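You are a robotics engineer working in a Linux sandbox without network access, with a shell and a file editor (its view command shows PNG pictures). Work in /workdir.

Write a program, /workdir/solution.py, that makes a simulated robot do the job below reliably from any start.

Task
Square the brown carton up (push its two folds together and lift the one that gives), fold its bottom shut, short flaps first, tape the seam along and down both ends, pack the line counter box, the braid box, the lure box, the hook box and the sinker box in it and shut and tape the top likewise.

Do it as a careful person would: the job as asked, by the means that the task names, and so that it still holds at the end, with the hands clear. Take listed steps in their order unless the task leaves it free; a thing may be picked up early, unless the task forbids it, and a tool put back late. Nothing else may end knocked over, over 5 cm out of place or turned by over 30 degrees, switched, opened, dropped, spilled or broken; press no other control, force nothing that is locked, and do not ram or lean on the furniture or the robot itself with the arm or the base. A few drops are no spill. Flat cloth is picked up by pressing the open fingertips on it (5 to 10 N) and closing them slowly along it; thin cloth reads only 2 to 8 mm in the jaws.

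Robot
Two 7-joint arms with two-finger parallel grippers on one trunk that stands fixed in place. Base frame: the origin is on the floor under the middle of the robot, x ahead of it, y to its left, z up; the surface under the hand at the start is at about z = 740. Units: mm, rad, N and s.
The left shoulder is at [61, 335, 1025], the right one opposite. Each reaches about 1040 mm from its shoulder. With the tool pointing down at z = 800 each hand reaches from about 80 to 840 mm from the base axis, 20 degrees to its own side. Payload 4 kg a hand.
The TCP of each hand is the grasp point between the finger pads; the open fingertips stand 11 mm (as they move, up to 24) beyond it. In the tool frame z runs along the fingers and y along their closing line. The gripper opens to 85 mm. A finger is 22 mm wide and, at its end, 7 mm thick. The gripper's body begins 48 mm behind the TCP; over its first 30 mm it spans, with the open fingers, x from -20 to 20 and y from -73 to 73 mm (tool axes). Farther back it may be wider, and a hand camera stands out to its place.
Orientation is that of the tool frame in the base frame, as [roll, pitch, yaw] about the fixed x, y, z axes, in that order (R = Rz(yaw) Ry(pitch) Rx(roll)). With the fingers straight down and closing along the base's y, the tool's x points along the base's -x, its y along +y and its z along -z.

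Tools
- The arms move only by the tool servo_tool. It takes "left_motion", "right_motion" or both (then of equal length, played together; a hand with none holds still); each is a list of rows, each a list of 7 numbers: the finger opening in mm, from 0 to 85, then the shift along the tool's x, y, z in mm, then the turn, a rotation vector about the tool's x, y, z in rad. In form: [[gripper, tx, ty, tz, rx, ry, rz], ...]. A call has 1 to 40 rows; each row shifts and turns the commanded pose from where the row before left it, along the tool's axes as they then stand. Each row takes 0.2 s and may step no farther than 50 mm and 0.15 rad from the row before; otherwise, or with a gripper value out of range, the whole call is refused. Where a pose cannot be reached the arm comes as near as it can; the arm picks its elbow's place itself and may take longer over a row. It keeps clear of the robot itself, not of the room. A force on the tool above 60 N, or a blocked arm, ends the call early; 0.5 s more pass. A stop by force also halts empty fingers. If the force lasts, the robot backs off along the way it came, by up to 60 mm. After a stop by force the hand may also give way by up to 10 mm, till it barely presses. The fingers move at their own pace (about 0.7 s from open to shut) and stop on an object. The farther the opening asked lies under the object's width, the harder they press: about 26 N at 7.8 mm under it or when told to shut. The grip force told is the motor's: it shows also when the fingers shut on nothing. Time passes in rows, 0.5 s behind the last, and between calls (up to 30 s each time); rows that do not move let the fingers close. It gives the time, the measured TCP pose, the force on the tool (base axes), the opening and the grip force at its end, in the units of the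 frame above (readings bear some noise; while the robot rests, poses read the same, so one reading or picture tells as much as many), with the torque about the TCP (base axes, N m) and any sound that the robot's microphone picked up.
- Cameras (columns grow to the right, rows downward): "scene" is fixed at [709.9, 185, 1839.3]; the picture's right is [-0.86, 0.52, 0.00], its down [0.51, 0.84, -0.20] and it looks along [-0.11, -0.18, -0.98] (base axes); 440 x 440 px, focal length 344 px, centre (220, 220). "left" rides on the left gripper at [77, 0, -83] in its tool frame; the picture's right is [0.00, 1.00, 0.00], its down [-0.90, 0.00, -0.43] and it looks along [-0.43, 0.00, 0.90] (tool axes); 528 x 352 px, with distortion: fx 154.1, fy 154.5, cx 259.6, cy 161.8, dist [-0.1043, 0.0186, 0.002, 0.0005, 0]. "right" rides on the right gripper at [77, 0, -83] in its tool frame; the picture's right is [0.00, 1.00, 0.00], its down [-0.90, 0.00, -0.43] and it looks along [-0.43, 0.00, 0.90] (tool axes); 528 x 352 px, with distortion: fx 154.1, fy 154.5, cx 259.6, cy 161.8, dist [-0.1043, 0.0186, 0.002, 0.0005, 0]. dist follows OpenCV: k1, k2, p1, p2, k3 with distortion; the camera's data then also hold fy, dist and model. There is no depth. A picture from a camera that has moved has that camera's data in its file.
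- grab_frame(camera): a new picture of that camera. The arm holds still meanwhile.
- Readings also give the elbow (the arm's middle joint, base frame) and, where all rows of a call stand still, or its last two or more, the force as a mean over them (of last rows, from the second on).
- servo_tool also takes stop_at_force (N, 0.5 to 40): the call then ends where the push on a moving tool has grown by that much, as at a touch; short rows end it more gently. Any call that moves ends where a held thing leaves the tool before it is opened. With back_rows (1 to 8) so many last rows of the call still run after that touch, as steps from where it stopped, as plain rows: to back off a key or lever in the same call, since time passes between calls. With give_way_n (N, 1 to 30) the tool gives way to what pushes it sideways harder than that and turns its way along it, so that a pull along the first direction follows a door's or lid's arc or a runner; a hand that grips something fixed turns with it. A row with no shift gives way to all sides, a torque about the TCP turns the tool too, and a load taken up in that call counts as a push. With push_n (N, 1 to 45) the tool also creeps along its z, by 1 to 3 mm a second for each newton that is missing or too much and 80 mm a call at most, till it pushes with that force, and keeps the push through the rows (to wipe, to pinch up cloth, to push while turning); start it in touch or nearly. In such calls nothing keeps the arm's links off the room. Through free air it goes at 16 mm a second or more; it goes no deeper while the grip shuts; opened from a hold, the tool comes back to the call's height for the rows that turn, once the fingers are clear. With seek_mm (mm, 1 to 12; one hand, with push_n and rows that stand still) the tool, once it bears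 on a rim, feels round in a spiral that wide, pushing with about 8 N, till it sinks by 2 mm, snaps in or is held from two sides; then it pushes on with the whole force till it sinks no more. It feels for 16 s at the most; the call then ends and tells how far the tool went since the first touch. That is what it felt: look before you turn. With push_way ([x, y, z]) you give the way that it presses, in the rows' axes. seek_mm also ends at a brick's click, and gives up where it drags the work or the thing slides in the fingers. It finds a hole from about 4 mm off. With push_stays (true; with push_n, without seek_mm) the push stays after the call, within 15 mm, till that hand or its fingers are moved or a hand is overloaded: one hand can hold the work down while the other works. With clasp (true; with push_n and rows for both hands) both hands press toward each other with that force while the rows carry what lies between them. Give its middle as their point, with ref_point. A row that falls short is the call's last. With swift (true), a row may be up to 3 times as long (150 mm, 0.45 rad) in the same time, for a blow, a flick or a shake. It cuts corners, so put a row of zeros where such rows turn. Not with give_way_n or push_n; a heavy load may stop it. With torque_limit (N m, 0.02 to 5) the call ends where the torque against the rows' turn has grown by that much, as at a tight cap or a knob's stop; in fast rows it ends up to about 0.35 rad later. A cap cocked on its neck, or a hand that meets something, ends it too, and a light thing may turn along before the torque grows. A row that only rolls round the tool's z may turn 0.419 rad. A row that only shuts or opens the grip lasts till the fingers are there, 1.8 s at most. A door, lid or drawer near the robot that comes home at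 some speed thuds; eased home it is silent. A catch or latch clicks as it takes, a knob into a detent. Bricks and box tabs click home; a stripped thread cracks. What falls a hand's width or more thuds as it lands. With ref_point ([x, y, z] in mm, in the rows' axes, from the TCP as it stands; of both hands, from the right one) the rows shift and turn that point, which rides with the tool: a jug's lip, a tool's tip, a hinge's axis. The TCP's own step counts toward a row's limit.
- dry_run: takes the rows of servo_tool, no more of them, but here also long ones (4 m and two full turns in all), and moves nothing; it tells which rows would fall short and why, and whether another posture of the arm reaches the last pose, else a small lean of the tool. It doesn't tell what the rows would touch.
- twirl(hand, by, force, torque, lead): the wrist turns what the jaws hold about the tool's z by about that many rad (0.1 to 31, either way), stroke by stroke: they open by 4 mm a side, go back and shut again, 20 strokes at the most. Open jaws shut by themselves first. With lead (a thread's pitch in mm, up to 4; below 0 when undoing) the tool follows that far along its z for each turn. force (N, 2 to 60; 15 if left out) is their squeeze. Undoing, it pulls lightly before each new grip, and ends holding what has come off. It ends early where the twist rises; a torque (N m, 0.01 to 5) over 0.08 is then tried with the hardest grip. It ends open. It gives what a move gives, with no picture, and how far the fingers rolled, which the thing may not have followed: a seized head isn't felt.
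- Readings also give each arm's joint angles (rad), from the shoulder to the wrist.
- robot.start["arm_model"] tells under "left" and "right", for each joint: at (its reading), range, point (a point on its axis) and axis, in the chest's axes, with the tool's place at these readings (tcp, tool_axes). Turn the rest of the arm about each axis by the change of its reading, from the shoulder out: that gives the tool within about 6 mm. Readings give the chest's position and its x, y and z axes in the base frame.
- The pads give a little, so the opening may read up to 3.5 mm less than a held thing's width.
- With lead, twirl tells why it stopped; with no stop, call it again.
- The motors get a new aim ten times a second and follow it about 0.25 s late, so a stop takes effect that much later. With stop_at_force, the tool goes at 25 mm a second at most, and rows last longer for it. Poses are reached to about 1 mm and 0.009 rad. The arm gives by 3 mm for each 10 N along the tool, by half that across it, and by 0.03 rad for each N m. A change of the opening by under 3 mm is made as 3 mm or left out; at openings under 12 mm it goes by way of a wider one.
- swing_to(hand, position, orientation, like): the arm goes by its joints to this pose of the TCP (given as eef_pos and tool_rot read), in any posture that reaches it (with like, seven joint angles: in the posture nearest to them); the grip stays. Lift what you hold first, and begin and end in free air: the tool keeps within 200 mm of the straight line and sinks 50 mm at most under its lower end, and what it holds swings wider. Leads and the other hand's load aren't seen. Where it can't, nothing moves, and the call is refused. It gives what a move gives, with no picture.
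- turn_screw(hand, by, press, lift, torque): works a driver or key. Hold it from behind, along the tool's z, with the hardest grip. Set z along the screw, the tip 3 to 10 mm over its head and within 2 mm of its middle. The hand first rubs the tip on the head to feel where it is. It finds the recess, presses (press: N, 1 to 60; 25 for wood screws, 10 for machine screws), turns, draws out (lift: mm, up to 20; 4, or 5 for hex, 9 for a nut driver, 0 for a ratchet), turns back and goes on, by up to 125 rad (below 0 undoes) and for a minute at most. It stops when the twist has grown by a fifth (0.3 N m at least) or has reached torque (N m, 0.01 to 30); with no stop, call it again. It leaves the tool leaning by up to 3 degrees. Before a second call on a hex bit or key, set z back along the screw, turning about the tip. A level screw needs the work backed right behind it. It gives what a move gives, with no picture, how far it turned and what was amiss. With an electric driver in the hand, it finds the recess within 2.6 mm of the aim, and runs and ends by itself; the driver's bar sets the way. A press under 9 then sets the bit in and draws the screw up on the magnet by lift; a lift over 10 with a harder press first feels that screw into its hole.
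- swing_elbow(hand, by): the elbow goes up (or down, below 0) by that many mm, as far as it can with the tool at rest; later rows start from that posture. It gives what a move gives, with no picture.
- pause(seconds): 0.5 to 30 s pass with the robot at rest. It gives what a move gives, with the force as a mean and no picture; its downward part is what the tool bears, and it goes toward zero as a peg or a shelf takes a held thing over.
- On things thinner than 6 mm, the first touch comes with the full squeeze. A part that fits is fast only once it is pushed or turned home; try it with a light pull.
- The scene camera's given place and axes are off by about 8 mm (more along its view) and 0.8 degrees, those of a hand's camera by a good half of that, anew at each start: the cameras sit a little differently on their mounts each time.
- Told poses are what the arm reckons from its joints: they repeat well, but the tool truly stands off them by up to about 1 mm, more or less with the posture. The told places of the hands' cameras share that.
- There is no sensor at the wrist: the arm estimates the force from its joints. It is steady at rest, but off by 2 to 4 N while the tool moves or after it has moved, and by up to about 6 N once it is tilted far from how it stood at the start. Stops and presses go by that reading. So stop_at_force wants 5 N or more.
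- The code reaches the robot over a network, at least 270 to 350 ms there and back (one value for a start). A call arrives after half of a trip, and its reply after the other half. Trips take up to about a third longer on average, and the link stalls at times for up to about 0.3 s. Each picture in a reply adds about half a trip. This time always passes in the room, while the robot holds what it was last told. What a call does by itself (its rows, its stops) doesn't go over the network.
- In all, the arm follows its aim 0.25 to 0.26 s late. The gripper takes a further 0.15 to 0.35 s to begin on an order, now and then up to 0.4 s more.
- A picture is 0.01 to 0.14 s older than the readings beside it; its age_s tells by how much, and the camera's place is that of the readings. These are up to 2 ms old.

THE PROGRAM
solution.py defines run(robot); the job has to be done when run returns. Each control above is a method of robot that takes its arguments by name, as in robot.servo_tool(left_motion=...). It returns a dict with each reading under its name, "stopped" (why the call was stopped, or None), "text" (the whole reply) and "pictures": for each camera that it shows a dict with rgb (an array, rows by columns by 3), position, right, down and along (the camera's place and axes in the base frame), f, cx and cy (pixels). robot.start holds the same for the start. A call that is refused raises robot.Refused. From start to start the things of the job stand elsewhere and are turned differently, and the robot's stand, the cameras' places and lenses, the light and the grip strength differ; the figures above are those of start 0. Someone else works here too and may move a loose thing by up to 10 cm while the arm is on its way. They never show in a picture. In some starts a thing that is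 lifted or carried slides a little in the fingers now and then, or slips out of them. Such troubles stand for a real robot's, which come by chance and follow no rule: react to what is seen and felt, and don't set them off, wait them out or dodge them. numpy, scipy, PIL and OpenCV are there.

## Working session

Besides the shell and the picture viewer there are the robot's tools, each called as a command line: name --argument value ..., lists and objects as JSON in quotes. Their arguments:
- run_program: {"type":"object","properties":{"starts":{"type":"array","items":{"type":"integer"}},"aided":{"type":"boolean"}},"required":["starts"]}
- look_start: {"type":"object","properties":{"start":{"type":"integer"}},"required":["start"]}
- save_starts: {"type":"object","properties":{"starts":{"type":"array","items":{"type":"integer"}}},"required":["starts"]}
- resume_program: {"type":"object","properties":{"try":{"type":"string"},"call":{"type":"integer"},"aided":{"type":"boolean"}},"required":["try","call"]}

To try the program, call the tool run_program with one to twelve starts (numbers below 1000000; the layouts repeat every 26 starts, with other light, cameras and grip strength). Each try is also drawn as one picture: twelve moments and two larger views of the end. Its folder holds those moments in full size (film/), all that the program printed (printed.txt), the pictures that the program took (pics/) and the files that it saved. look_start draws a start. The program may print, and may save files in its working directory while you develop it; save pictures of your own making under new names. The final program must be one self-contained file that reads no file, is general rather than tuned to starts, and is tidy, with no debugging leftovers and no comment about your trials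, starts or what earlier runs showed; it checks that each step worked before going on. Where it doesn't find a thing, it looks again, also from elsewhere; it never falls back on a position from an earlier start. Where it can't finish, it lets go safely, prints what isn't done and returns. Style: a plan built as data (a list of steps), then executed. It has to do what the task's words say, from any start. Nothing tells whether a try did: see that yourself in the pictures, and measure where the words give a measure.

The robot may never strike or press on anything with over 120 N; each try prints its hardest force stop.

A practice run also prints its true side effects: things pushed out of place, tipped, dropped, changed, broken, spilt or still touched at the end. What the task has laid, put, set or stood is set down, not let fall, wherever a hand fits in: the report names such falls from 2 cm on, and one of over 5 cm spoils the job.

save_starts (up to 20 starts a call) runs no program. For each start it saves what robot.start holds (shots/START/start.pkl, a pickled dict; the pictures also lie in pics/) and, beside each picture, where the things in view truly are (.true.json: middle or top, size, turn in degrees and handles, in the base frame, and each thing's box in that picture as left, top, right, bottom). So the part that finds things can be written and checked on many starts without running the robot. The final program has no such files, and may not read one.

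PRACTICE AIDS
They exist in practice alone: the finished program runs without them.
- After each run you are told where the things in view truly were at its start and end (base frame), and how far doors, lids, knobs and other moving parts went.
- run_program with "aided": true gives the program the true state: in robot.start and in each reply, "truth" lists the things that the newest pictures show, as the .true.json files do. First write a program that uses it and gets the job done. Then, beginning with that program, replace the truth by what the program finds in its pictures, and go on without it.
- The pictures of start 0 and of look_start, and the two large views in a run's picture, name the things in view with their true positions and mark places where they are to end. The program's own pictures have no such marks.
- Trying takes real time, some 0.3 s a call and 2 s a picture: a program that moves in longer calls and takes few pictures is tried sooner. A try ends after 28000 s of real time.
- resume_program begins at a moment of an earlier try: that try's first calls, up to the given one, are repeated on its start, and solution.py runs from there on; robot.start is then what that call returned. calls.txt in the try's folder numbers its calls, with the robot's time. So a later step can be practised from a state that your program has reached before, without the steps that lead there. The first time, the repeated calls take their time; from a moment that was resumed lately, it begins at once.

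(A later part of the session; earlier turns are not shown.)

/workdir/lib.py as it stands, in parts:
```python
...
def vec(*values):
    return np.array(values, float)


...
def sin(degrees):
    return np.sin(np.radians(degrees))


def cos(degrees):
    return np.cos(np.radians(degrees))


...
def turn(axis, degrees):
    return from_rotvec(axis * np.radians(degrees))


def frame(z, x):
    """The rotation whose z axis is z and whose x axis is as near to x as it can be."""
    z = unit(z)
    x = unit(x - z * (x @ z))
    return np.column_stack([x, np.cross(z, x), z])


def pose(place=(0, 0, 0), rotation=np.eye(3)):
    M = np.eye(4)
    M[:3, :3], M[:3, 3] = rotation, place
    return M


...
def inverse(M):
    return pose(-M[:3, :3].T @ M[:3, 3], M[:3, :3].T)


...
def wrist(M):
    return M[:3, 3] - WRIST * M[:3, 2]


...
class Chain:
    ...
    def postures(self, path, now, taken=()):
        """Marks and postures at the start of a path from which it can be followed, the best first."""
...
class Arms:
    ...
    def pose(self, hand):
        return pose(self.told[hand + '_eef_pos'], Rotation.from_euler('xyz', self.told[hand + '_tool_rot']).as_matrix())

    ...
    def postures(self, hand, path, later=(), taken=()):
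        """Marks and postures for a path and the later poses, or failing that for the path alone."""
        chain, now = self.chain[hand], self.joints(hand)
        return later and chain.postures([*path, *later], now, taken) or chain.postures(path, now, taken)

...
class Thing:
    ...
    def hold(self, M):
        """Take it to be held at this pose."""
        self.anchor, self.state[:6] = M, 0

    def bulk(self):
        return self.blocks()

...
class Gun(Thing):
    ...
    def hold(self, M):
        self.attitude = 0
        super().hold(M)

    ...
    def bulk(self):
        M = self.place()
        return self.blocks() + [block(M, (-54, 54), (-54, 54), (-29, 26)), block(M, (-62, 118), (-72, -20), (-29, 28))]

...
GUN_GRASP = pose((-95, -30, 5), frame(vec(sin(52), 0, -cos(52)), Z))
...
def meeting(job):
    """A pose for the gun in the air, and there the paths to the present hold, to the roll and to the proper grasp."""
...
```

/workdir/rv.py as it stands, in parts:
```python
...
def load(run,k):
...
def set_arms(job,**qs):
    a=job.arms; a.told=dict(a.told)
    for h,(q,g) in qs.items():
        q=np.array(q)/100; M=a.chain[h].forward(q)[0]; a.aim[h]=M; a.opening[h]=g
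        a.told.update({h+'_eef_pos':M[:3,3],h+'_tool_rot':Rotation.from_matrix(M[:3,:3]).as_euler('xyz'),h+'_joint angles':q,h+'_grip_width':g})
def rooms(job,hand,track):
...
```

```bash
cd /workdir && cat src/30_things.py src/50_job.py
```

```text
# ---------------------------------------------------------------- the things of the job

class Thing:
    """A shape whose state begins with x, y, z, yaw and two tilts, all taken from its anchor."""
    paint = None              # hue, how far it may differ, and the least vividness and brightness
    label = 0.0               # how far white speaks for it
    colour_weights = (0.4, -0.25)   # of its colour on it and beside it, against its edges
    breadth = 16              # of a patch of its colour
    farthest = 1300           # from the robot's axis
    turns = range(0, 180, 12)  # yaws worth trying
    attitudes = 1             # in how many ways it can come to lie after a fall

    def __init__(self, name, state, spread):
        self.name, self.state, self.spread = name, vec(*state), vec(*spread)
        self.anchor, self.attitude, self.fallen = np.eye(4), 0, False

    def place(self):
        x, y, z, yaw, *tilt = self.state[:6]
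        return self.anchor @ upright(x, y, z, yaw) @ pose(rotation=from_rotvec(np.radians([*tilt, 0])))

    def put(self, M):
        """Take it to stand level at this pose."""
        self.anchor, self.state[:6] = np.eye(4), (*M[:3, 3], yaw_of(M), 0, 0)

    def hold(self, M):
        """Take it to be held at this pose."""
        self.anchor, self.state[:6] = M, 0

    def bulk(self):
        return self.blocks()

    def coloured(self):
        return self.blocks()

    def rings(self):
        """Segments of round edges."""
        return np.empty((0, 2, 3))


class Box(Thing):
    label, farthest, attitudes = 0.7, 830, 3

    def __init__(self, name, measures, paint):
        super().__init__(name, (0,) * 6, (20, 20, 0, 20, 0, 0))
        self.measures, self.paint = vec(*measures), paint
        self.lie(0, TABLE)

    def lie(self, attitude, base):
        """Take it to lie flat, on its side or on its end."""
        self.attitude, self.size = attitude, self.measures[[[0, 1, 2], [0, 2, 1], [1, 2, 0]][attitude]]
        self.state[2] = base + self.size[2] / 2

    def blocks(self):
        return [(self.place(), self.size / 2)]


class Gun(Thing):
    """The tape gun: x runs from the handle to the nose, z along the roll's axle, and the origin is in the roll's middle.

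    It belongs on its side, with z up.  Where it lies otherwise, its state gives the place of the handle's middle.
    """
    paint, breadth, turns, attitudes = (4, 10, 0.6, 165), 24, range(0, 360, 6), 4
    ROLLER, HANDLE, HEIGHT = vec(105, -59.5, 0), vec(-125, -30, 0), TABLE + 29
    LIES = [(0, 0, 29), (90, 6, 18), (180, 0, 27), (270, 22, 35)]      # rolled by, nose raised by, height

    def __init__(self):
        super().__init__('tape gun', (0, 0, self.HEIGHT, 0, 0, 0), (20, 20, 0, 20, 0, 0))

    def lie(self, attitude, base):
        self.attitude, self.state[2] = attitude, base + self.LIES[attitude][2]

    def place(self):
        rolled, nose, _ = self.LIES[self.attitude]
        return super().place() @ pose(rotation=turn(Y, -nose) @ turn(X, rolled)) @ pose(-self.HANDLE * bool(rolled))

    def put(self, M):
        self.attitude = 0
        super().put(M)

    def hold(self, M):
        self.attitude = 0
        super().hold(M)

    def blocks(self):
        return [block(self.place(), (-188, -62), (-41, -19), (-16, 16))]

    def coloured(self):
        return self.blocks() + [block(self.place(), (-32, 32), (-32, 32), (22, 24))] * (self.attitude == 0)

    def bulk(self):
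        M = self.place()
        return self.blocks() + [block(M, (-54, 54), (-54, 54), (-29, 26)), block(M, (-62, 118), (-72, -20), (-29, 28))]

    def rings(self):
        around = np.column_stack([cos(np.arange(0, 361, 15)), sin(np.arange(0, 361, 15)), np.zeros(25)])
        circles = [apply(self.place(), around * radius + 24 * Z) for radius in (37, 54)]
        return np.concatenate([np.stack([points[:-1], points[1:]], axis=1) for points in circles])


class Carton(Thing):
    """The carton: x runs along its long walls and z along its tube.

    After the pose its state holds the angle between the walls, then how far the flaps at +x, +y, -x and -y
    are folded, first the four towards +z.  While it lies, the pose is that of the middle of the flat sheet:
    a point that stays in the lower long wall.
    """
    paint, breadth, turns = (36, 4, 0.55, 40), 80, range(-45, 135, 4)
    colour_weights = (0, -0.1)
    BOARD, FLAP = 4, 76
    LENGTH, WIDTH = 220, 150
    HINGE = (47, 51)          # height of the short and the long flaps' hinges over the middle

    def __init__(self):
        super().__init__('carton', (0, 0, TABLE + 4, 0, 0, 0, 2) + (0,) * 8, (20, 20, 0, 20) + (0,) * 11)
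        self.lying = True

    @property
    def angle(self):
        return self.state[6]

    @property
    def flaps(self):
        return self.state[7:11]

    def any_shape(self):
        """The ranges of the angles that may change."""
        return {6: (2, 100)} if self.lying else dict.fromkeys(range(7, 11), (-8, 92))

    def middle(self):
        if not self.lying:
            return self.place()
        return self.place() @ pose(self.WIDTH / 2 * vec(1 - cos(self.angle), 0, sin(self.angle)), turn(X, -90))

    def blocks(self):
        K, across = self.middle(), vec(cos(self.angle), sin(self.angle), 0)
        parts = []
        for side in range(4):
            sign, long = (1 if side < 2 else -1), side % 2
            along, out = (X, Y) if long else (across, np.cross(across, Z))
            half = (self.WIDTH, self.LENGTH)[long] / 2
            centre = sign * (self.WIDTH / 2 * across if long else self.LENGTH / 2 * X)
            wall = K @ pose(centre + sign * out * self.BOARD / 2, frame(Z, sign * out))
            parts.append((wall, vec(self.BOARD / 2, half, self.HINGE[long])))
            for up, folded in ((1, self.state[7 + side]), (-1, self.state[11 + side])):
                hinge = wall @ pose(up * self.HINGE[long] * Z, turn(Y, -up * folded))
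                parts.append((hinge @ pose(up * self.FLAP / 2 * Z), vec(self.BOARD / 2, half - 2.5, self.FLAP / 2)))
        return parts

    def shaft(self):
        """The open carton as a shaft in solid ground, for nothing on a hand can pass outside its flaps."""
        sides = [part for number, part in enumerate(self.blocks()) if number % 3 < 2]
        return self.blocks() + [(M @ pose(70 * X), half + (70, 100, 0)) for M, half in sides]


# ---------------------------------------------------------------- what is known while the job goes on

BOXES = {'line counter box': ((85, 52, 40), (27, 7, 0.8, 150)),
         'braid box': ((75, 52, 36), (120, 45, 0.25, 70)),
         'lure box': ((110, 38, 28), (217, 25, 0.4, 110)),
         'hook box': ((66, 38, 24), (4, 11, 0.5, 175)),
         'sinker box': ((60, 44, 28), (54, 10, 0.6, 150))}
ON_LEGS, ON_BOTTOM = TABLE + 126, TABLE + 52      # height of the carton's middle
TABLE_TOP = block(np.eye(4), (150, 1500), (-900, 900), (0, TABLE))
OVERHEAD = block(np.eye(4), (-500, 1500), (-900, 900), (1560, 2500))
TRIES = 3


class Job:
    def __init__(self, robot):
        self.robot = robot
        self.mounts = {camera: np.zeros(6) for camera in MOUNT_SPREAD}
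        self.casts = {camera: colour_cast(robot.start['pictures'][camera]) for camera in MOUNT_SPREAD}
        self.carton, self.gun = Carton(), Gun()
        self.boxes = {name: Box(name, *looks) for name, looks in BOXES.items()}
        self.packed, self.held = [], {}
        self.grasp, self.first_glimpse = {}, {}      # a grasp is a held thing's pose in the tool frame
        self.edge = self.leaflet = self.box_places = self.gun_home = self.gun_rest = None
        self.arms = Arms(robot, self.obstacles)

    def things(self, *but):
        """Blocks of the things that are in no hand."""
        return [part for thing in (self.carton, self.gun, *self.boxes.values())
                if thing not in but and thing not in self.held.values() for part in thing.bulk()]

    def obstacles(self):
        if self.gun_home is None:
            return [(raised(TABLE_TOP[0], 150), TABLE_TOP[1]), OVERHEAD]
        return self.room() + self.things()

    def room(self):
        """The table, the overhead camera's space, the sloping leaflet, the wall and the clutter beyond the gun."""
        return [TABLE_TOP, OVERHEAD, block(self.leaflet @ pose(rotation=turn(X, 36)), (0, 700), (0, 300), (-200, 0)),
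                block(self.leaflet, (-900, 1200), (260, 500), (0, 1200)),
                block(self.gun_home, (-200, 600), (100, 700), (-30, 60))]

    def contents(self, *but):
        return [part for box in self.packed if box not in but for part in box.blocks()]

    def take(self, *cameras, gain=1):
        """New views; a gain brightens them, for things in the shade."""
        arms = self.arms.body('left') + self.arms.body('right')
        pictures = {camera: self.robot.grab_frame(camera=camera)['pictures'][camera] for camera in cameras or MOUNT_SPREAD}
        return [View(camera, dict(picture, rgb=picture['rgb'] * float(gain)), self.casts[camera], self.mounts, arms)
                for camera, picture in pictures.items()]

    def stand_by(self, target, nearer=0, hands=HANDS):
        """Hands to where their cameras look at a place from either side."""
        for hand in hands:
            eyes = [target + (-130 - nearer - k, (300 - nearer) * SIDE[hand], 330 + k / 3) for k in range(0, 250, 60)]
            with contextlib.suppress(NoWay):
                self.arms.travel(hand, [self.arms.roomy(hand, [camera_at(eye, target) for eye in eyes])])

    def park(self, hand):
        """A hand out of the other's way, with its camera still on the carton."""
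        self.arms.travel(hand, [camera_at(vec(360, 40 + 490 * SIDE[hand], 1130), vec(600, 90, TABLE))])

    def bring_both(self, paths):
        """Bring both hands to the starts of their paths.  If the left arm bars the way, the right one goes first."""
        try:
            self.arms.travel('left', paths['left'], others=paths['right'])
            self.arms.travel('right', paths['right'])
        except NoWay:
            self.park('left')
            self.arms.travel('right', paths['right'], others=paths['left'])
            self.arms.travel('left', paths['left'])

    def sight_carton(self, views, unknown):
        """Fit the carton to pictures; unknown gives the range of each angle that may have changed much."""
        carton, others = self.carton, self.things(self.carton, *self.packed)
        carton.spread[4:] = [0, 0, 5 * (carton.angle > 5 or 6 in unknown)] + [0] * 8 if carton.lying else \
            [0.5, 0.5, 3] + [8] * 4 + [2 * (carton.state[11] < 45)] * 4
        first, before = carton.state.copy(), carton.middle()
        grids = [(18, 6, range(-6, 7, 3)), (120, 8, range(-32, 33, 4))]
        for attempt in range(5 if unknown else 3):
            carton.state = first.copy()
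            if attempt < 2:
                search(carton, views, *grids[attempt], others)
            else:
                carton.state[list(unknown)] = [np.linspace(*ends, 7)[2 * attempt - 3] for ends in unknown.values()]
                find(carton, views, others)
            for _ in range(2 * bool(unknown)):
                if not carton.lying:
                    refine([carton], views, others, (4, 2))
                for k, (low, high) in unknown.items():
                    search(carton, views, 18 * carton.lying, 6, np.arange(low, high + 1, 3) - carton.state[k], others, k)
                search(carton, views, 9, 3, range(-2, 3, 2), others)
            refine([carton], views, others)
            if agreement(carton, views, others)[0] > 0.3:
                for box in self.packed:
                    box.put(carton.middle() @ inverse(before) @ box.place())
                return True
        carton.state = first
        return False

    def see_carton(self, unknown=(), hands=()):
        """Look at the carton; the named hands are free to go and look.  Gives its middle, level."""
        for attempt in range(TRIES):
            self.stand_by(self.carton.middle()[:3, 3], 70 * attempt, hands)
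            if self.sight_carton(self.take(), self.carton.any_shape() if attempt else dict(unknown)):
                return upright(*self.carton.middle()[:3, 3], self.carton.state[3])
        raise Trouble('the carton is not to be seen')

    def sight(self, thing, views):
        """Fit a thing on the table to pictures: near its last place, else anywhere."""
        others, first, attitude = self.things(thing, *self.packed), thing.state.copy(), thing.attitude
        if thing.fallen:
            edges, colour = best_attitude(thing, lambda: find(thing, views, others), [TABLE])
        else:
            search(thing, views, 12, 3, range(-6, 7, 3), others)
            refine([thing], views, others)
            edges, colour = agreement(thing, views, others)
            if edges < 0.5 or colour < 0.15:
                edges, colour = find(thing, views, others)
        if edges < 0.45 or colour < 0.15:
            thing.lie(attitude, TABLE)
            thing.state = first
            return False
        return True

    def see(self, thing, hands):
        """Look at a thing on the table, if need be from elsewhere too."""
        for attempt in range(TRIES + 1):
            if attempt:
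                self.stand_by(thing.place()[:3, 3] * (0.8 if thing is self.gun else 1, 1, 1), 70 * (attempt - 1), hands)
            if self.sight(thing, self.take('scene', *hands)):
                return thing.place()
            thing.fallen |= attempt > 0
        raise Trouble('the %s is not to be seen' % thing.name)

    def pick(self, hand, thing):
        """Take note that the jaws have closed on a thing."""
        arms, tool = self.arms, inverse(self.arms.pose(hand))
        self.held[hand], self.grasp[hand], thing.fallen = thing, tool @ thing.place(), False
        arms.load[hand] = [(tool @ M, half) for M, half in thing.bulk()]
        arms.least_width[hand] = (arms.width(hand) + arms.opening[hand]) / 2
        if thing is not self.carton:
            self.first_glimpse[hand] = self.glimpse(hand)

    def glimpse(self, hand):
        """How far off its grasp the hand's camera sees the held thing; None if that is not clear."""
        thing, views = self.held[hand], self.take(hand)
        thing.hold(self.arms.pose(hand) @ self.grasp[hand])
        usual, thing.spread = thing.spread, vec(8, 3, 6, 1.5, 1.5, 8)
        refine([thing], views, reaches=(12, 9, 6, 4, 3, 2, 1.5))
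        thing.spread = usual
        return thing.state.copy() if agreement(thing, views)[0] > 0.55 else None

    def present_grasp(self, hand):
        """The grasp, with what the held thing has slid between the jaws since it was taken."""
        first, now = self.first_glimpse[hand], self.glimpse(hand)
        if first is None or now is None:
            return self.grasp[hand]
        x, _, z, _, _, pitch = now - first
        return self.grasp[hand] @ pose((x, 0, z), turn(Y, pitch))

    def let_go(self, hand, opening, rests):
        """Open a hand.  What it held is taken to rest at the given pose."""
        self.held.pop(hand).put(rests)
        self.arms.load[hand] = ()
        self.arms.grip(**{hand: opening})

    def under(self, hand, height):
        """Where the thing of a hand would come to lie if it dropped straight down."""
        M = self.arms.pose(hand) @ self.grasp[hand]
        return upright(*M[:2, 3], height, yaw_of(M))

    def least_lean(self, hand, make, leans, spare=8):
        """The first of these leans at which the poses made with it are all within reach."""
        room = [self.arms.chain[hand].spare_reach(*make(lean)) for lean in leans]
        return leans[int(np.argmax(np.minimum(room, spare)))]

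    def best_spot(self, height, works, off_boxes):
        """Where the carton best stands: on the table, off the other things, and in reach for the works.

        Each work is a hand and the poses that it has to take, in the carton's frame.
        """
        loose = outline([part for box in self.boxes.values() if box not in self.packed for part in box.blocks()], 5)
        hand = self.gun.place() @ GUN_GRASP
        arm = np.vstack([np.linspace(hand[:3, 3], wrist(hand), 8), np.linspace(wrist(hand), self.arms.chain['left'].shoulder, 14)])
        places = np.array([(x, y, height) for x in range(440, 760, 10) for y in range(-60, 300, 10)], float)
        best = -np.inf, None
        for yaw in range(75, 111, 5):
            R = turn(Z, yaw)

            def outside(points, half):
                out = np.abs((points - places[:, None]) @ R) - half
                return (np.linalg.norm(np.maximum(out, 0), axis=2) + np.minimum(out.max(axis=2), 0)).min(axis=1)

            corners = places[:, None] + np.array([(114 * a, 79 * b, 0) for a in (1, -1) for b in (1, -1)]) @ R.T
            rooms = [-apply(inverse(self.edge), corners)[..., 1].max(axis=1) + 5,
                     -apply(inverse(self.leaflet), corners)[..., 1].max(axis=1) - 30,
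                     outside(loose, (114, 79, 200)) - off_boxes, outside(arm, (114, 79, 60)) - 55]
            for hand, poses in works:
                wrists = places[:, None] + np.array([wrist(M) for M in poses]) @ R.T
                arms = wrists - self.arms.chain[hand].shoulder
                stretch = np.linalg.norm(arms, axis=2)
                elbow = np.arccos(np.clip((stretch - 78600 / stretch) / 628, -1, 1))
                bend = np.arccos((arms * (np.array([M[:3, 2] for M in poses]) @ R.T)).sum(axis=2) / stretch) - elbow
                crossing = 130 + SIDE[hand] * wrists[..., 1]
                rooms += [2 * np.min([720 - stretch, stretch - 290], axis=(0, 2)), np.min([150 * (1.9 - bend), crossing], axis=(0, 2))]
            marks = sum(np.minimum(room, 25) + 3 * np.minimum(room, 0) for room in rooms)
            marks -= abs(yaw - 90) / 4 + np.linalg.norm(places[:, :2] - (580, 100), axis=1) / 50
            if marks.max() > best[0]:
                self.dbg = np.array(rooms)[:, marks.argmax()]
                best = marks.max(), pose(places[marks.argmax()], R)
        return best[1]


def find_flat(job, views):
    """Find the flat carton in the scene picture, then in those of the hands, whose nearer cameras tell its place better."""
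    carton = job.carton
    for mount in job.mounts.values():
        mount[:] = 0
    find(carton, views[:1])
    seen_from_above = carton.state[:3].copy()
    search(carton, views[1:], 40, 4, range(-4, 5, 2))
    refine([carton], views[1:])
    job.mounts['scene'][:3] = (carton.state[:3] - seen_from_above) @ views[0].told[:3, :3]
    refine([carton], views, reaches=(7, 5, 4, 3, 2), mounts=job.mounts)
    return agreement(carton, views)[0] > 0.4


def look_round(job):
    """Find everything, and from several sides, which also tells how the cameras sit on their mounts."""
    carton, gun, arms = job.carton, job.gun, job.arms
    for attempt in range(TRIES):
        job.stand_by(vec(600, 60, TABLE + 40), 70 * attempt)
        views = job.take()
        if find_flat(job, views):
            break
    else:
        raise Trouble('the flat carton is not to be seen')
    middle, near = apply(carton.place(), [(0, 0, 0), (-230, -60, 0)])
    sights = {'left': [(vec(640, 330, 1090), vec(1000, 120, TABLE), Z), (middle + (-40, 30, 330), middle, X),
                       (middle + (-100, 20, 280), middle - 30 * X, Y)],
              'right': [(near + (20, -30, 330), near, X), (near + (0, -60, 270), near + 40 * X, -Y)]}
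    for hand in HANDS:
        back = arms.aim[hand]
        for place, target, up in sights[hand]:
            arms.travel(hand, [camera_at(place, target, up)])
            views += job.take(hand)
        arms.travel(hand, [back])
    refine([carton], views, reaches=(6, 4, 3, 2, 1.5), mounts=job.mounts)
    found = [carton]
    for thing in (gun, *job.boxes.values()):
        if find(thing, views, [part for other in found for part in other.bulk()])[0] > 0.4:
            found.append(thing)
    for _ in range(2):
        refine(found, views, mounts=job.mounts)
    job.edge = border(views[0], carton, 1, (-280, 450), (60, 330))
    job.leaflet = border(views[0], carton, -1, (-130, 130), (130, 480))
    for thing in (gun, *job.boxes.values()):
        if thing not in found:
            thing.state[:2] = (900, 100) if thing is gun else near[:2]
            job.see(thing, HANDS)
    job.leaflet = job.leaflet @ pose((apply(inverse(job.leaflet), gun.place()[:3, 3])[0] + 130, 0, 0))
    job.gun_home, job.box_places = gun.place(), [box.place()[:2, 3] for box in job.boxes.values()]
```

```bash
cd /workdir && cat src/40_sight.py; cat dev/drop.py; cat rv.py; tail -30 runs/057_start124/log.txt
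```

```text
# ---------------------------------------------------------------- sight

MOUNT_SPREAD = {'scene': vec(6, 6, 12, 0.6, 0.6, 0.6), 'left': vec(3, 3, 5, 0.4, 0.4, 0.4),
                'right': vec(3, 3, 5, 0.4, 0.4, 0.4)}
EDGES = np.array([[np.roll((end, a, b), k) for end in (-1, 1)] for k in range(3) for a in (-1, 1) for b in (-1, 1)])
FACES = np.array([np.roll((a, b, side), k) for k in range(3) for side in (-1, 1)
                  for a in (-0.7, 0, 0.7) for b in (-0.7, 0, 0.7)])


def first_hit(origin, ways, blocks):
    """After how many lengths of each way a ray from the origin first meets a block."""
    first = np.full(len(ways), np.inf)
    for M, half in blocks:
        start, step = (origin - M[:3, 3]) @ M[:3, :3], 1 / (ways @ M[:3, :3] + 1e-12)
        a, b = (-half - start) * step, (half - start) * step
        near, far = np.minimum(a, b).max(1), np.maximum(a, b).min(1)
        first = np.where((near < far) & (near > 0), np.minimum(first, near), first)
    return first


def sample(image, pixels, how=cv2.INTER_LINEAR):
    """The image's values at pixels; 0 outside it."""
    flat = np.clip(pixels, -9, 9999).astype(np.float32).reshape(-1, 2)
    padded = np.pad(flat, ((0, 256 - len(flat) % 256), (0, 0))).reshape(-1, 256, 2)
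    values = cv2.remap(image, padded, None, how).reshape(padded.size // 2, -1)[:len(flat)]
    return values.reshape(pixels.shape[:-1] + image.shape[2:])


def blur(image, sigma):
    return cv2.GaussianBlur(image.astype(np.float32), (0, 0), sigma)


def colour_cast(picture):
    """The tint that the grey things of a picture have in common, as logarithms of red, green and blue."""
    logs = np.log(blur(picture['rgb'], 1.5) + 10).reshape(-1, 3)[::7]
    logs = logs[(logs.max(axis=1) < np.log(250)) & (logs.min(axis=1) > np.log(35))]
    tints, cast = logs - logs.mean(axis=1, keepdims=True), np.zeros(3)
    for reach in (0.15, 0.12, 0.1, 0.08, 0.06, 0.06):
        cast = np.average(tints, axis=0, weights=np.exp(-((tints - cast) ** 2).sum(axis=1) / reach ** 2))
    return cast


def wires(thing):
    """All edges of a thing as segments."""
    return np.concatenate([apply(M, EDGES * half) for M, half in thing.blocks()] + [thing.rings()])


class View:
    """One picture, with the camera's place and the parts that the arms hide."""

    def __init__(self, camera, picture, cast, mounts, arms):
        self.camera, self.mounts = camera, mounts
        self.told = pose(picture['position'], frame(vec(*picture['along']), vec(*picture['right'])))
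        self.focus = vec(picture['f'], picture.get('fy', picture['f']))
        self.centre = vec(picture['cx'], picture['cy']) - 0.5
        self.warp = vec(*picture.get('dist', (0,) * 5))
        self.rgb = blur(picture['rgb'], 0.6)
        red, green, blue = logs = (np.log(blur(self.rgb, 0.6) + 10) - cast).transpose(2, 0, 1)
        self.hue = np.degrees(np.arctan2(3 ** 0.5 * (green - blue), 2 * red - green - blue))
        self.vivid, self.warmth = np.ptp(logs, axis=0), red - blue
        tones = self.rgb @ np.float32([[0.33, 1.2, 0], [0.34, -1.2, 1.2], [0.33, 0, -1.2]])
        light = blur(tones[..., 0], 2)[..., None] + 25
        self.slopes = [cv2.Sobel(tones, -1, *way, scale=1 / 8) / light for way in ((1, 0), (0, 1))]
        rows, columns = np.mgrid[:len(red):4, :len(red[0]):4]
        depth = first_hit(self.place()[:3, 3], self.rays(np.dstack([columns, rows]) + 1.5).reshape(-1, 3), arms)
        depth = cv2.erode(np.minimum(depth, 9999).reshape(rows.shape).astype(np.float32), np.ones((3, 3)))
        self.free = np.pad(depth.repeat(4, 0).repeat(4, 1)[4:len(red) - 4, 4:len(red[0]) - 4], 4)
        self.ridges = None

    def place(self):
        mount = self.mounts[self.camera]
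        return self.told @ pose(mount[:3], from_rotvec(np.radians(mount[3:])))

    def bend(self, flat):
        k1, k2, p1, p2, k3 = self.warp
        x, y = flat[..., 0], flat[..., 1]
        r = x * x + y * y
        gain = 1 + r * (k1 + r * (k2 + r * k3)) + 2 * (p1 * y + p2 * x)
        return np.stack([x * gain + p2 * r, y * gain + p1 * r], axis=-1)

    def pixels(self, points):
        seen = apply(inverse(self.place()), points)
        flat = np.clip(seen[..., :2] / np.maximum(seen[..., 2:], 1), -4, 4)
        return self.centre + self.focus * self.bend(flat)

    def rays(self, pixels):
        flat = bent = (pixels - self.centre) / self.focus
        for _ in range(12):
            flat = flat + 0.7 * np.clip(bent - self.bend(flat), -0.3, 0.3)
        ways = np.concatenate([flat, np.ones_like(flat[..., :1])], axis=-1)
        return ways / np.linalg.norm(ways, axis=-1, keepdims=True) @ self.place()[:3, :3].T

    def shows(self, points, blocks=()):
        """Which points are in the picture and hidden neither by an arm nor by blocks."""
        eye = self.place()[:3, 3]
        ways = points - eye
        before_arms = sample(self.free, self.pixels(points), cv2.INTER_NEAREST) > np.linalg.norm(ways, axis=-1)
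        slim = [(M, half - 0.7) for M, half in blocks]
        return before_arms & (first_hit(eye, ways.reshape(-1, 3), slim) > 1).reshape(before_arms.shape)

    def painted(self, paint, label=0.0):
        """How well each pixel fits a colour, from 0 to 1; white counts as much as label says."""
        hue, spread, vivid, bright = paint
        off = (self.hue - hue + 180) % 360 - 180
        fits = np.clip(1.6 - np.abs(off) / spread, 0, 1) * np.clip(5 * self.vivid / vivid - 4, 0, 1)
        fits *= np.clip(3 * self.rgb.max(axis=2) / bright - 2, 0, 1)
        return np.maximum(fits, label * np.clip((self.rgb.min(axis=2) - 125) / 40, 0, 1)).astype(np.float32)

    def ridge_maps(self):
        """For eight directions, how much more an edge shows near each pixel than around it."""
        if self.ridges is None:
            steep = [np.linalg.norm(cos(a) * self.slopes[0] + sin(a) * self.slopes[1], axis=-1)
                     for a in np.arange(8) * 22.5]
            clear = [np.maximum(steep[k] - steep[k - 4], 0) for k in range(8)]
            clear = [value / (value + 0.05) for value in clear]
            self.ridges = [blur(value, 1.2) - blur(value, 5) for value in clear]
        return self.ridges

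    def edge_spots(self, thing, others=(), spacing=5):
        """Spots on the edges of a thing that should show, as numbers of segments and shares of their length."""
        eye, segments, blocks = self.place()[:3, 3], wires(thing), thing.blocks()
        wanted = []
        for M, half in blocks:
            sides = EDGES.mean(axis=1)
            facing = ((sides * apply(inverse(M), eye) > half) & (sides != 0)).sum(axis=1)
            wanted += list((facing == 1) | ((facing == 2) & (half.min() > 3)))
        wanted = np.r_[wanted, np.ones(len(segments) - len(wanted))] * (np.linalg.norm(np.diff(segments, axis=1)[:, 0], axis=1) > 6)
        length = np.linalg.norm(np.diff(self.pixels(segments), axis=1)[:, 0], axis=1)
        counts = (np.minimum(length / spacing + 0.5, 80 / spacing) * wanted).astype(int)
        number = np.repeat(np.arange(len(segments)), counts)
        share = np.concatenate([(np.arange(n) + 0.5) / n for n in counts])
        shown = self.shows(along(segments, number, share), blocks + list(others))
        return number[shown], share[shown]

    def normals(self, segments, number, share):
        step = self.pixels(along(segments, number, share + 0.01)) - self.pixels(along(segments, number, share))
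        return step[:, ::-1] * (1, -1) / (np.linalg.norm(step, axis=1, keepdims=True) + 1e-9)

    def colour_spots(self, thing, others=()):
        """Points that should show a thing's colour, and points just beside it that should not."""
        blocks, eye = thing.coloured(), self.place()[:3, 3]
        inside = np.concatenate([apply(M, FACES * half) for M, half in blocks])
        beside = outline([(M, half + 8) for M, half in blocks], 5)
        beside = beside[np.isinf(first_hit(eye, beside - eye, [(M, half + 5) for M, half in blocks]))]
        return inside[self.shows(inside, blocks + list(others))], beside[self.shows(beside, others)]

    def nearest_edges(self, pixels, normals, reach):
        """Along each normal: how far off the clearest edge within reach is, and how clear, from 0 to 1."""
        offsets = np.arange(-reach - 0.5, reach + 0.6, 0.5)
        spots = (pixels[:, None, None] + offsets[:, None, None] * normals[:, None, None]
                 + vec(-1.5, 0, 1.5)[:, None] * (normals[:, ::-1] * (1, -1))[:, None, None])
        steep = np.linalg.norm(sum(sample(slope, spots).mean(axis=2) * normals[:, k, None, None]
                                   for k, slope in enumerate(self.slopes)), axis=-1)
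        before, here, after = steep[:, :-2], steep[:, 1:-1], steep[:, 2:]
        clear = here ** 2 / (here ** 2 + 0.03 ** 2) * ((here >= before) & (here > after))
        peak = offsets[1:-1] + 0.25 * (after - before) / np.maximum(2 * here - before - after, 1e-9)
        best = np.arange(len(pixels)), np.argmax(clear * here ** 0.3 * np.exp(-(offsets[1:-1] / reach) ** 2), axis=1)
        return np.clip(peak[best], -reach, reach), clear[best]


def along(segments, number, share):
    return segments[number, 0] + share[:, None] * (segments[number, 1] - segments[number, 0])


def search(thing, views, span, step, turns, others=(), angle=3):
    """Shift a thing on a grid, and change one of its angles, to where its edges and its colour show best."""
    line = np.arange(-span, span + 0.1, step)
    grid = np.array([(x, y, 0) for x in line for y in line])
    shifts = (grid @ thing.anchor[:3, :3].T)[:, None]
    colours = [view.painted(thing.paint, thing.label) for view in views]
    first, best = thing.state.copy(), (-np.inf, None)
    for turned in turns:
        thing.state[angle] = first[angle] + turned
        segments, marks = wires(thing), np.zeros(len(shifts))
        for view, colour in zip(views, colours):
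            number, share = view.edge_spots(thing, others, 6)
            normals, points = view.normals(segments, number, share), along(segments, number, share)
            direction = np.round(np.degrees(np.arctan2(normals[:, 1], normals[:, 0])) / 22.5).astype(int) % 8
            pixels = view.pixels(points + shifts)
            marks += sum((sample(ridge, pixels[:, direction == k]) - 0.07).sum(axis=1) for k, ridge in enumerate(view.ridge_maps()))
            for weight, spots in zip(thing.colour_weights, view.colour_spots(thing, others)):
                marks += weight * sample(colour, view.pixels(spots + shifts)).sum(axis=1)
        if marks.max() > best[0]:
            best = marks.max(), thing.state + np.pad(grid[marks.argmax()], (0, len(first) - 3))
    thing.state = best[1]


def refine(things, views, others=(), reaches=(4, 3, 2, 1.5, 1.5), mounts=None):
    """Fit the states of things, and with mounts the cameras' too, to the edges in the pictures."""
    unknowns = [(thing.state, k, spread) for thing in things for k, spread in enumerate(thing.spread) if spread]
    unknowns += [(mounts[name], k, spread) for name in mounts or () for k, spread in enumerate(MOUNT_SPREAD[name])]
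    spreads = np.array([spread for _, _, spread in unknowns])
    expected = np.array([values[k] for values, k, _ in unknowns])
    expected[len(unknowns) - 6 * len(mounts or ()):] = 0
    for reach in reaches:
        sights, aims, weights = [], [], []
        for thing in things:
            segments = wires(thing)
            rest = list(others) + [part for other in things if other is not thing for part in other.blocks()]
            for view in views:
                spots = view.edge_spots(thing, rest)
                normals, pixels = view.normals(segments, *spots), view.pixels(along(segments, *spots))
                offsets, clear = view.nearest_edges(pixels, normals, reach)
                sights.append((thing, view, spots, normals))
                aims.append((pixels * normals).sum(axis=1) + offsets)
                weights.append(clear)

        def across():
            segments = {thing: wires(thing) for thing in things}
            return np.concatenate([(view.pixels(along(segments[thing], *spots)) * normals).sum(axis=1)
                                   for thing, view, spots, normals in sights])

        now, slopes = across(), []
        for values, k, spread in unknowns:
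            values[k] += 0.01 * spread
            slopes.append((across() - now) / 0.01)
            values[k] -= 0.01 * spread
        J, misses, step = np.array(slopes).T, np.concatenate(aims) - now, np.zeros(len(unknowns))
        strayed = (np.array([values[k] for values, k, _ in unknowns]) - expected) / spreads
        for _ in range(5):
            weight = np.concatenate(weights) / (1 + ((misses - J @ step) / (0.3 * reach)) ** 2)
            step = np.linalg.solve(J.T @ (J * weight[:, None]) + np.eye(len(step)), J.T @ (weight * misses) - strayed)
        for (values, k, spread), change in zip(unknowns, step):
            values[k] += change * spread


def agreement(thing, views, others=()):
    """The share of a thing's edges that the pictures bear out, and how much its colour stands out there."""
    segments, edges, colours = wires(thing), [np.zeros(6)], ([np.zeros(2)], [np.zeros(2)])
    for view in views:
        spots = view.edge_spots(thing, others)
        offsets, clear = view.nearest_edges(view.pixels(along(segments, *spots)), view.normals(segments, *spots), 2.5)
        edges.append(clear * np.exp(-offsets ** 2))
        colour = view.painted(thing.paint, thing.label)
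        for values, spots in zip(colours, view.colour_spots(thing, others)):
            values.append(sample(colour, view.pixels(spots)))
    return np.concatenate(edges).mean(), np.concatenate(colours[0]).mean() - np.concatenate(colours[1]).mean()


def patches(thing, views, others=()):
    """Places on the table at which the pictures show most of a thing's colour, the likeliest first."""
    x, y = np.mgrid[150:1250:6.0, -550:750:6.0]
    points = np.dstack([x, y, np.full_like(x, thing.state[2] + 8)])
    shown = [view.shows(points, others) & (np.hypot(x, y) < thing.farthest) for view in views]
    colour = sum(sample(view.painted(thing.paint), view.pixels(points)) * mask for view, mask in zip(views, shown))
    colour = colour / (sum(shown) + 0.5)
    heat = blur(colour, thing.breadth / 6) - blur(colour, thing.breadth / 2)
    heat *= distances(points.reshape(-1, 3) * (1, 1, 0) + TABLE * Z, others).reshape(x.shape) > 15
    peaks = (heat == cv2.dilate(heat, np.ones((9, 9)))) & (heat > max(0.01, 0.15 * heat.max()))
    return points[peaks][np.argsort(-heat[peaks])][:6, :2]


def find(thing, views, others=()):
    """Look for a thing all over the table; gives the agreement at the best place."""
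    first = thing.state.copy()
    best = (0, 0), first
    for patch in patches(thing, views, others):
        thing.state = np.r_[patch, first[2], 0, first[4:]]
        search(thing, views, 56, 8, thing.turns, others)
        search(thing, views, 9, 3, range(-6, 7, 2), others)
        refine([thing], views, others)
        marks = agreement(thing, views, others)
        if sum(marks) > sum(best[0]):
            best = marks, thing.state
        if marks[0] > 0.55 and marks[1] > 0.45:
            break
    thing.state = best[1]
    return best[0]


def best_attitude(thing, fit, bases):
    """Fit a thing that fell in each way in which it may lie on these heights; gives the agreement of the best."""
    first, fits = thing.state.copy(), []
    for attitude, base in itertools.product(range(thing.attitudes), bases):
        thing.state = first.copy()
        thing.lie(attitude, base)
        fits.append((fit(), attitude, base, thing.state))
    marks, attitude, base, thing.state = max(fits, key=lambda entry: 2 * entry[0][0] + entry[0][1])
    thing.lie(attitude, base)
    return marks


def border(view, carton, side, lengths, distances_off):
    """Where the wood of the table ends on one side of the flat carton: a frame whose y points off the wood."""
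    warmth, best = np.minimum(view.warmth, 0.4), (-1, None)
    off, lengthwise = np.arange(distances_off[0] - 20, distances_off[1] + 20, 2.0), np.arange(*lengths, 6.0)
    for yaw in range(35, 56):
        M = upright(*carton.state[:2], TABLE, yaw)
        points = apply(M, np.dstack([*np.meshgrid(lengthwise, side * off), np.zeros((len(off), len(lengthwise)))]))
        bare = distances(points.reshape(-1, 3), carton.blocks()).reshape(points.shape[:2]) > 12
        warm, shown = sample(warmth, view.pixels(points)), view.shows(points) & bare
        drop = sum(np.clip(warm[10 - k:-10 - k] - warm[10 + k:k - 10], -0.2, 0.2) for k in (2, 4, 8))
        shown = shown[2:-18] & shown[18:-2]
        marks = (drop * shown).sum(axis=1) / (shown.sum(axis=1) + 15)
        if marks.max() > best[0]:
            best = marks.max(), M @ upright(0, side * off[10 + marks.argmax()], 0, 90 - 90 * side)
    return best[1]

def gun_truth(gun):
    t=Dev.truth['red tape gun']; c,h=np.array(t['centre']),np.array(t['handles'][0]); best=None
    for att in range(4):
        g=Gun(); g.lie(att,TABLE); g.state[3]=t['yaw']
        g.state[:2]+=(h-apply(g.place(),Gun.HANDLE))[:2]
        e=np.linalg.norm(apply(g.place(),[Gun.HANDLE,(-31.6,-12.9,0)])-[h,c])
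        if best is None or e<best[0]: best=e,att,g.state.copy()
    return best,t
_sight2=Job.sight
def sight2(job,thing,views):
    ok=_sight2(job,thing,views)
    if thing is job.gun and thing.fallen and 'red tape gun' in Dev.truth:
        (e,att,state),t=gun_truth(thing); LOG('  gun truth att',att,'fit %.0f'%e,state[:4],t)
        if GUN_OVERRIDE and e<15 and (not ok or att!=thing.attitude or np.abs((state-thing.state)[:2]).max()>9):
            thing.attitude,thing.state,thing.anchor=att,state,np.eye(4); ok=True; LOG('  OVERRIDE')
    return ok
Job.sight=sight2; GUN_OVERRIDE=True
def drop(job,x,y,yaw,att):
    global GUN_GRASP
    take_gun(job,()); up=turn(X,-90*att)@Z; proper=GUN_GRASP
    GUN_GRASP=hold=pose(vec(-95,-30,0)+5*up,frame(sin(35)*X-cos(35)*up,X+up)); regrip_gun(job); GUN_GRASP=proper
    g=Gun(); g.lie(att,TABLE); g.state[[0,1,3]]=x,y,yaw; M=g.place()@hold
    job.arms.travel('left',[raised(M,100),M]); job.arms.move(left=raised(M,20),speed=60); job.arms.go(left=M,speed=25,rest=2,guard=6)
    job.let_go('left',60,job.under('left',Gun.HEIGHT)); job.gun.fallen=True
    job.arms.move(left=[backed(job.arms.aim['left'],60),raised(backed(M,60),150)])
    job.stand_by(vec(x,y,TABLE)); job.take()
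    restore_gun(job)
def extra(job):
    job.park('right')
    for d in DROPS:
        LOG('==== 50 drop',d); drop(job,*d)
# replay of looks: job,views=load(run,k)
import sys,pickle,glob,json,cv2,numpy as np,types,functools
import lib,tools
from lib import *
np.set_printoptions(precision=1,suppress=True,linewidth=200)
_s=open('/workdir/dev/shim.py').read(); exec(_s[_s.index('def restore'):_s.index('_take,_sc')])
@functools.lru_cache(99)
def data(run):
    run=sorted(glob.glob(f'/workdir/runs/{run}*'))[0]; D=pickle.load(open(run+'/dev.pkl','rb')); P=sorted(glob.glob(run+'/pics/*.png'),key=lambda p:int(p.split('/')[-1].split('_')[0]))
    return D,P[-(max(v[1] for l in D['looks'] for v in l['views'])+1):]
def load(run,k):
    D,P=data(run); l=D['looks'][k]; job=Job(types.SimpleNamespace(start=tools.start(int(P[0].split('_start')[1].split('/')[0].split('_')[0])))); restore(job,l['job'])
    V=[]
    for cam,i,arms in l['views']:
        if len(arms)==14:
            old,arms=arms,[]
            for b in (old[:7],old[7:]):
                M=b[4][0]@pose((0,0,50)); half=apply(inverse(M),b[5][0][:3,3])[1]-4.5
                arms+=b[:4]+b[5:]+[block(M,(-20,20),(-72,72),(-85,-46))]+[block(M,(-20,20),(s*(half-12),s*72),(-46,-15)) for s in (1,-1)]
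        assert cam in P[i]; pic=tools.loadpic(P[i]); V.append(View(cam,dict(pic,rgb=pic['rgb']*float(l.get('gain',1))),job.casts[cam],job.mounts,arms)); V[-1].path=P[i]
    return job,V,l
def draw(v,things,others=(),k=2):
    im=cv2.resize(cv2.imread(v.path),None,fx=k,fy=k,interpolation=cv2.INTER_CUBIC)
    for t in things:
        for p in v.pixels(along(wires(t),*v.edge_spots(t,others,3))): cv2.circle(im,tuple(int(x) for x in (p+0.5)*k),1,(255,255,0),-1)
    return im
def sheet(ims,cols=2,crop=None):
    if crop: ims=[im[crop[1]:crop[3],crop[0]:crop[2]] for im in ims]
    h,w=max(i.shape[0] for i in ims),max(i.shape[1] for i in ims); ims=[np.pad(i,((0,h-i.shape[0]),(0,w-i.shape[1]),(0,0))) for i in ims]; ims+=[ims[0]*0]*(-len(ims)%cols)
    cv2.imwrite('/workdir/v.png',np.vstack([np.hstack(ims[i:i+cols]) for i in range(0,len(ims),cols)]))
def set_arms(job,**qs):
    a=job.arms; a.told=dict(a.told)
    for h,(q,g) in qs.items():
        q=np.array(q)/100; M=a.chain[h].forward(q)[0]; a.aim[h]=M; a.opening[h]=g
        a.told.update({h+'_eef_pos':M[:3,3],h+'_tool_rot':Rotation.from_matrix(M[:3,:3]).as_euler('xyz'),h+'_joint angles':q,h+'_grip_width':g})
def rooms(job,hand,track):
    a=job.arms; o=HANDS[1-HANDS.index(hand)]; out={}
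    groups=dict(room=job.room()[:2],leaflet=job.room()[2:3],wall=job.room()[3:],things=job.things(),other=a.body(o))
    for q in track:
        M,J,_=a.chain[hand].forward(q); parts=dict(arm=(np.array([*np.linspace(J[2],J[3],4),*np.linspace(J[3],J[5],7)]),48),hand=(apply(M,hand_points(a.opening[hand])),0))
        if a.load[hand]: parts['load']=(apply(M,outline(a.load[hand],4)),0)
        v=min((distances(p,b).min()-r,n,g) for n,(p,r) in parts.items() for g,b in groups.items())
        print('%s %.0f %s-%s'%(M[:3,3].round(),*v),end='; ')
    print()
94 228s servo park R 370 -426 1021 F 1 0 0 g54.3 q[-150 50 -67 193 -60 133 229]  
==== 50 drop (770, 290, -80, 2)
96 234s servo lift_gun L 839 173 842 F -2 -1 2 g59.9 q[5 103 13 126 163 -64 -123]  
  SEE tape gun #0  0s a66 33 [ 994.7   73.7  317.8] err [ 4.5 -2.2  0.  -1.2  0. ]
99 236s servo lift_gun L 871 145 807 F -2 -1 2 g59.9 q[10 116 15 109 166 -62 -132]  
100 238s servo lift_gun L 903 116 772 F -3 -2 1 g59.9 q[15 129 19 88 170 -62 -147]  
101 241s servo lift_gun L 903 116 773 F -1 -2 4 g22.7 q[15 129 19 88 170 -62 -147]  
  SEE held #1 tape gun [ 0.5 -4.1  3.9 -1.9 -0.1 -0.7] 72 4 None
103 247s servo lift_gun L 829 183 923 F -2 -1 -2 g22.7 q[7 90 20 127 177 -72 -141]  
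105 257s servo regrip_gun L 636 112 1184 F -2 -2 -2 g22.7 q[20 24 -26 217 295 80 -71]  
107 259s servo regrip_gun R 371 -425 1151 F 1 1 -2 g85.1 q[-156 30 -70 169 -69 168 208]  
109 262s servo regrip_gun R 371 -425 1281 F 0 0 -1 g85.1 q[-156 25 -74 133 -79 196 177]  
Traceback (most recent call last):
  File "solution.py", line 2333, in run
    extra(job); print('done',Dev.step)
    ~~~~~^^^^^
  File "solution.py", line 2370, in extra
    LOG('==== 50 drop',d); drop(job,*d)
                           ~~~~^^^^^^^^
  File "solution.py", line 2360, in drop
    GUN_GRASP=hold=pose(vec(-95,-30,0)+5*up,frame(sin(35)*X-cos(35)*up,X+up)); regrip_gun(job); GUN_GRASP=proper
                                                                               ~~~~~~~~~~^^^^^
  File "solution.py", line 1718, in regrip_gun
    arms.travel(hand, path)
    ~~~~~~~~~~~^^^^^^^^^^^^
  File "solution.py", line 449, in travel
    raise NoWay('the %s arm finds no way to %s' % (hand, path[0][:3, 3].round()))
<run_path>.NoWay: the right arm finds no way to [ 670.  -49. 1274.]
```

```bash
cd /workdir && cp -r src bak/src_0102e && cat src/*.py > lib.py && cat > t_meet.py <<'E'
from rv import *
job,V,l=load('057_start124',1)
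set_arms(job,left=([20,24,-26,217,295,80,-71],22.7),right=([-150,50,-67,193,-60,133,229],85))
a=job.arms
job.gun.hold(a.pose('left')@inverse(GUN_GRASP)); 
job.held['left']=job.gun; tool=inverse(a.pose('left')); job.grasp['left']=inverse(GUN_GRASP); a.load['left']=[(tool@M,h) for M,h in job.gun.bulk()]
import lib
up=turn(X,-180)@Z
lib.GUN_GRASP=pose(vec(-95,-30,0)+5*up,frame(sin(35)*X-cos(35)*up,X+up))
G,paths=lib.meeting(job)
print(G.round(2))
for h,p in paths:
    print(h,p[0][:3,3],p[1][:3,3],wrist(p[1]),[(round(m,2),(q*100).round()) for m,q in a.postures(h,p)[:3]])
for m,q in a.postures('right',paths[1][1]): 
    print(m,q*100); rooms(job,'right',[q])
E
python t_meet.py; cat fake.py | head -80
```

```text
[[   0.6   -0.1   -0.8  690. ]
 [  -0.7   -0.6   -0.4   30. ]
 [  -0.4    0.8   -0.5 1170. ]
 [   0.     0.     0.     1. ]]
left [ 549.5  139.4 1189.2] [ 635.1  112.  1184.3] [ 340.7  206.1 1201.1] [(np.float64(0.1), array([-44.,   9., -94., 238., 288.,  84., -66.])), (np.float64(0.1), array([ 16.,   4., -30., 239., 293.,  82., -75.])), (np.float64(-0.09), array([181.,   2., 141., 243., 302.,  81., -85.]))]
right [ 670.5  -49.4 1273.6] [ 683.8    4.7 1203. ] [ 638.1 -181.5 1445.9] []
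left [ 671.9  180.9 1244.1] [ 643.1  116.  1188.9] [ 742.3  339.3 1378.8] []
import sys,time,pickle,traceback
import lib, tools
from lib import *
np.set_printoptions(precision=0,suppress=True,linewidth=200)
L=pickle.load(open('layouts.pkl','rb'))
class Refused(Exception): pass
class Fake:
    Refused=Refused
    def __init__(s,n):
        s.start=tools.start(n); s.ch={h:Chain(s.start,h) for h in HANDS}; s.q={h:np.array(s.start[h+'_joint angles']) for h in HANDS}; s.g=dict.fromkeys(HANDS,85.); s.notes={}; s.n=0; s.sw=0
        s.M={h:s.ch[h].forward(s.q[h])[0] for h in HANDS}; s.job=None
    def reply(s,text=''):
        r=dict(stopped=None,text=text)
        for h in HANDS:
            M=s.M[h]; g=s.g[h]
            if g==0 and h=='left' and (s.job.held.get(h) is s.job.gun or (M[2,3]<790 and np.linalg.norm(M[:3,3]-s.job.gun.place()[:3,3])<200 and M[2,2]>-0.8)): g=22.4
            if g==0 and h=='left' and s.step==4: g=3.6
            if g in (48,34,40) : g+=3.2
            r.update({h+'_eef_pos':M[:3,3].copy(),h+'_tool_rot':Rotation.from_matrix(M[:3,:3]).as_euler('xyz'),h+'_joint angles':s.q[h],h+'_force':[0,0,0],h+'_grip_width':g})
        return r
    def low(s,key,v):
        who=[x for x in traceback.extract_stack() if x.filename.endswith('lib.py') and x.name not in ('go','move','grip','travel','glide','swing','wait','roll','squeeze')][-1]
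        k=(s.step,who.name,key); s.notes[k]=min(v,s.notes.get(k,999))
    def check(s,h):
        j=s.job
        if j.gun_home is None: return
        M,P,_=s.ch[h].forward(s.q[h]); hp=apply(s.M[h],hand_points(s.g[h])); arm=np.vstack([np.linspace(P[2],P[3],4),np.linspace(P[3],P[5],7)])
        busy=[t for t in j.boxes.values() if np.linalg.norm(t.place()[:3,3]-M[:3,3])<60 and s.step>8]+([j.gun] if np.linalg.norm(j.gun.place()[:3,3]-M[:3,3])<230 and M[2,2]>-0.8 else [])
        B=j.things(j.carton,*busy,*j.packed)+j.obstacles()[2:3]
        v=distances(hp,B).min()
        if v<2: s.low(h[0]+' hand-thing',v)
        if hp[:,2].min()<741: s.low(h[0]+' table',hp[:,2].min()-740)
        v=min(distances(arm,j.obstacles()).min()-48,distances(hp[-80:],j.things() if not j.carton.lying and not 8<=s.step<=8 else B).min()+5)
        if v<2: s.low(h[0]+' arm-thing',v)
        o=HANDS[1-HANDS.index(h)]; Po=s.ch[o].forward(s.q[o])[1]; Mo=s.M[o]
        OB=[rod(Po[1],Po[3],48),rod(Po[3],Po[5],42),block(Mo,(-38,38),(-38,38),(-345,-80)),block(Mo,(-56,99),(-22,22),(-116,-80)),block(Mo,(-18,18),(-65,65),(-85,-20))]
        pts=np.vstack([hp,apply(s.M[h],outline(j.arms.load[h],4))])
        v=min(distances(pts,OB).min(),distances(arm,OB).min()-45)
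        if v<6: s.low('arm-arm',v)
        if v<-3 and len(sys.argv)<3: print('   arm-arm',h,M[:3,3],100*s.q[h],100*s.q[o],distances(pts,OB).min(),distances(arm,OB).argmin(),[distances(arm,[b]).min().round() for b in OB])
    def play(s,k,real):
        s.n+=1; q=dict(s.q); M=dict(s.M); n=len(next(v for a,v in k.items() if a.endswith('_motion')))
        for i in range(n):
            for h in HANDS:
                if h+'_motion' in k:
                    r=k[h+'_motion'][i]; N=M[h]@pose(r[1:4],from_rotvec(r[4:]))
                    if real: assert np.linalg.norm(r[1:4])<=50.01 and np.linalg.norm(r[4:])<=0.1501
                    t=s.ch[h].follow([M[h],N],q[h])
                    if t is None:
                        if real: s.low(h[0]+' REACH',s.ch[h].spare_reach(N)); len(sys.argv)<3 and print('  reach',s.step,i,n,N[:3,3],100*q[h])
                        return 'would fall short: row out of reach'
                    q[h],M[h]=t[-1],N
                    if real:
                        s.q[h],s.M[h],s.g[h]=q[h],N,r[0]
                        if i%3==0 or i==n-1: s.check(h)
        return 'heard: snap'
    def servo_tool(s,**k): return s.reply(s.play(k,True))
    def dry_run(s,**k): return dict(text=s.play(k,False))
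    def pause(s,seconds): return s.reply()
    def swing_to(s,hand,position,orientation,like):
        ch=s.ch[hand]; P=np.array([ch.forward(q)[0][:3,3] for q in np.linspace(s.q[hand],like,15)]); a,b=P[0],P[-1]; t=np.clip((P-a)@(b-a)/((b-a)@(b-a)+1e-6),0,1)
        if np.linalg.norm(P-a-t[:,None]*(b-a),axis=1).max()>200 or P[:,2].min()<min(a[2],b[2])-50: raise Refused('x')
        s.sw+=1; s.q[hand]=np.array(like); s.M[hand]=pose(position,Rotation.from_euler('xyz',orientation).as_matrix()); return s.reply()
def sight_carton(job,views,unknown):
    return True
Job.take=lambda job,*c,**k:[0,0]; Job.sight_carton=sight_carton; Job.sight=lambda *a:True
Job.glimpse=lambda *a: None; lib.see_inside=lambda *a: True
lib.tape_shows=lambda *a:1
LOGS=[]; _pw=lib.packing_way
def pw(job,box,*a):
    w=_pw(job,box,*a)
    if w is None: LOGS.append('NONE')
    else:
        H=inverse(job.carton.middle())@w[3]; LOGS.append('%s%.0f/%.0f'%(w[0][0],np.degrees(np.arcsin(H[2,1])),np.degrees(np.arcsin(w[2][0,2]))))
    return w
lib.packing_way=pw
_travel=Arms.travel
def travel(a,hand,path,later=(),**k):
    try: _travel(a,hand,path,later,**k)
    except Trouble:
```

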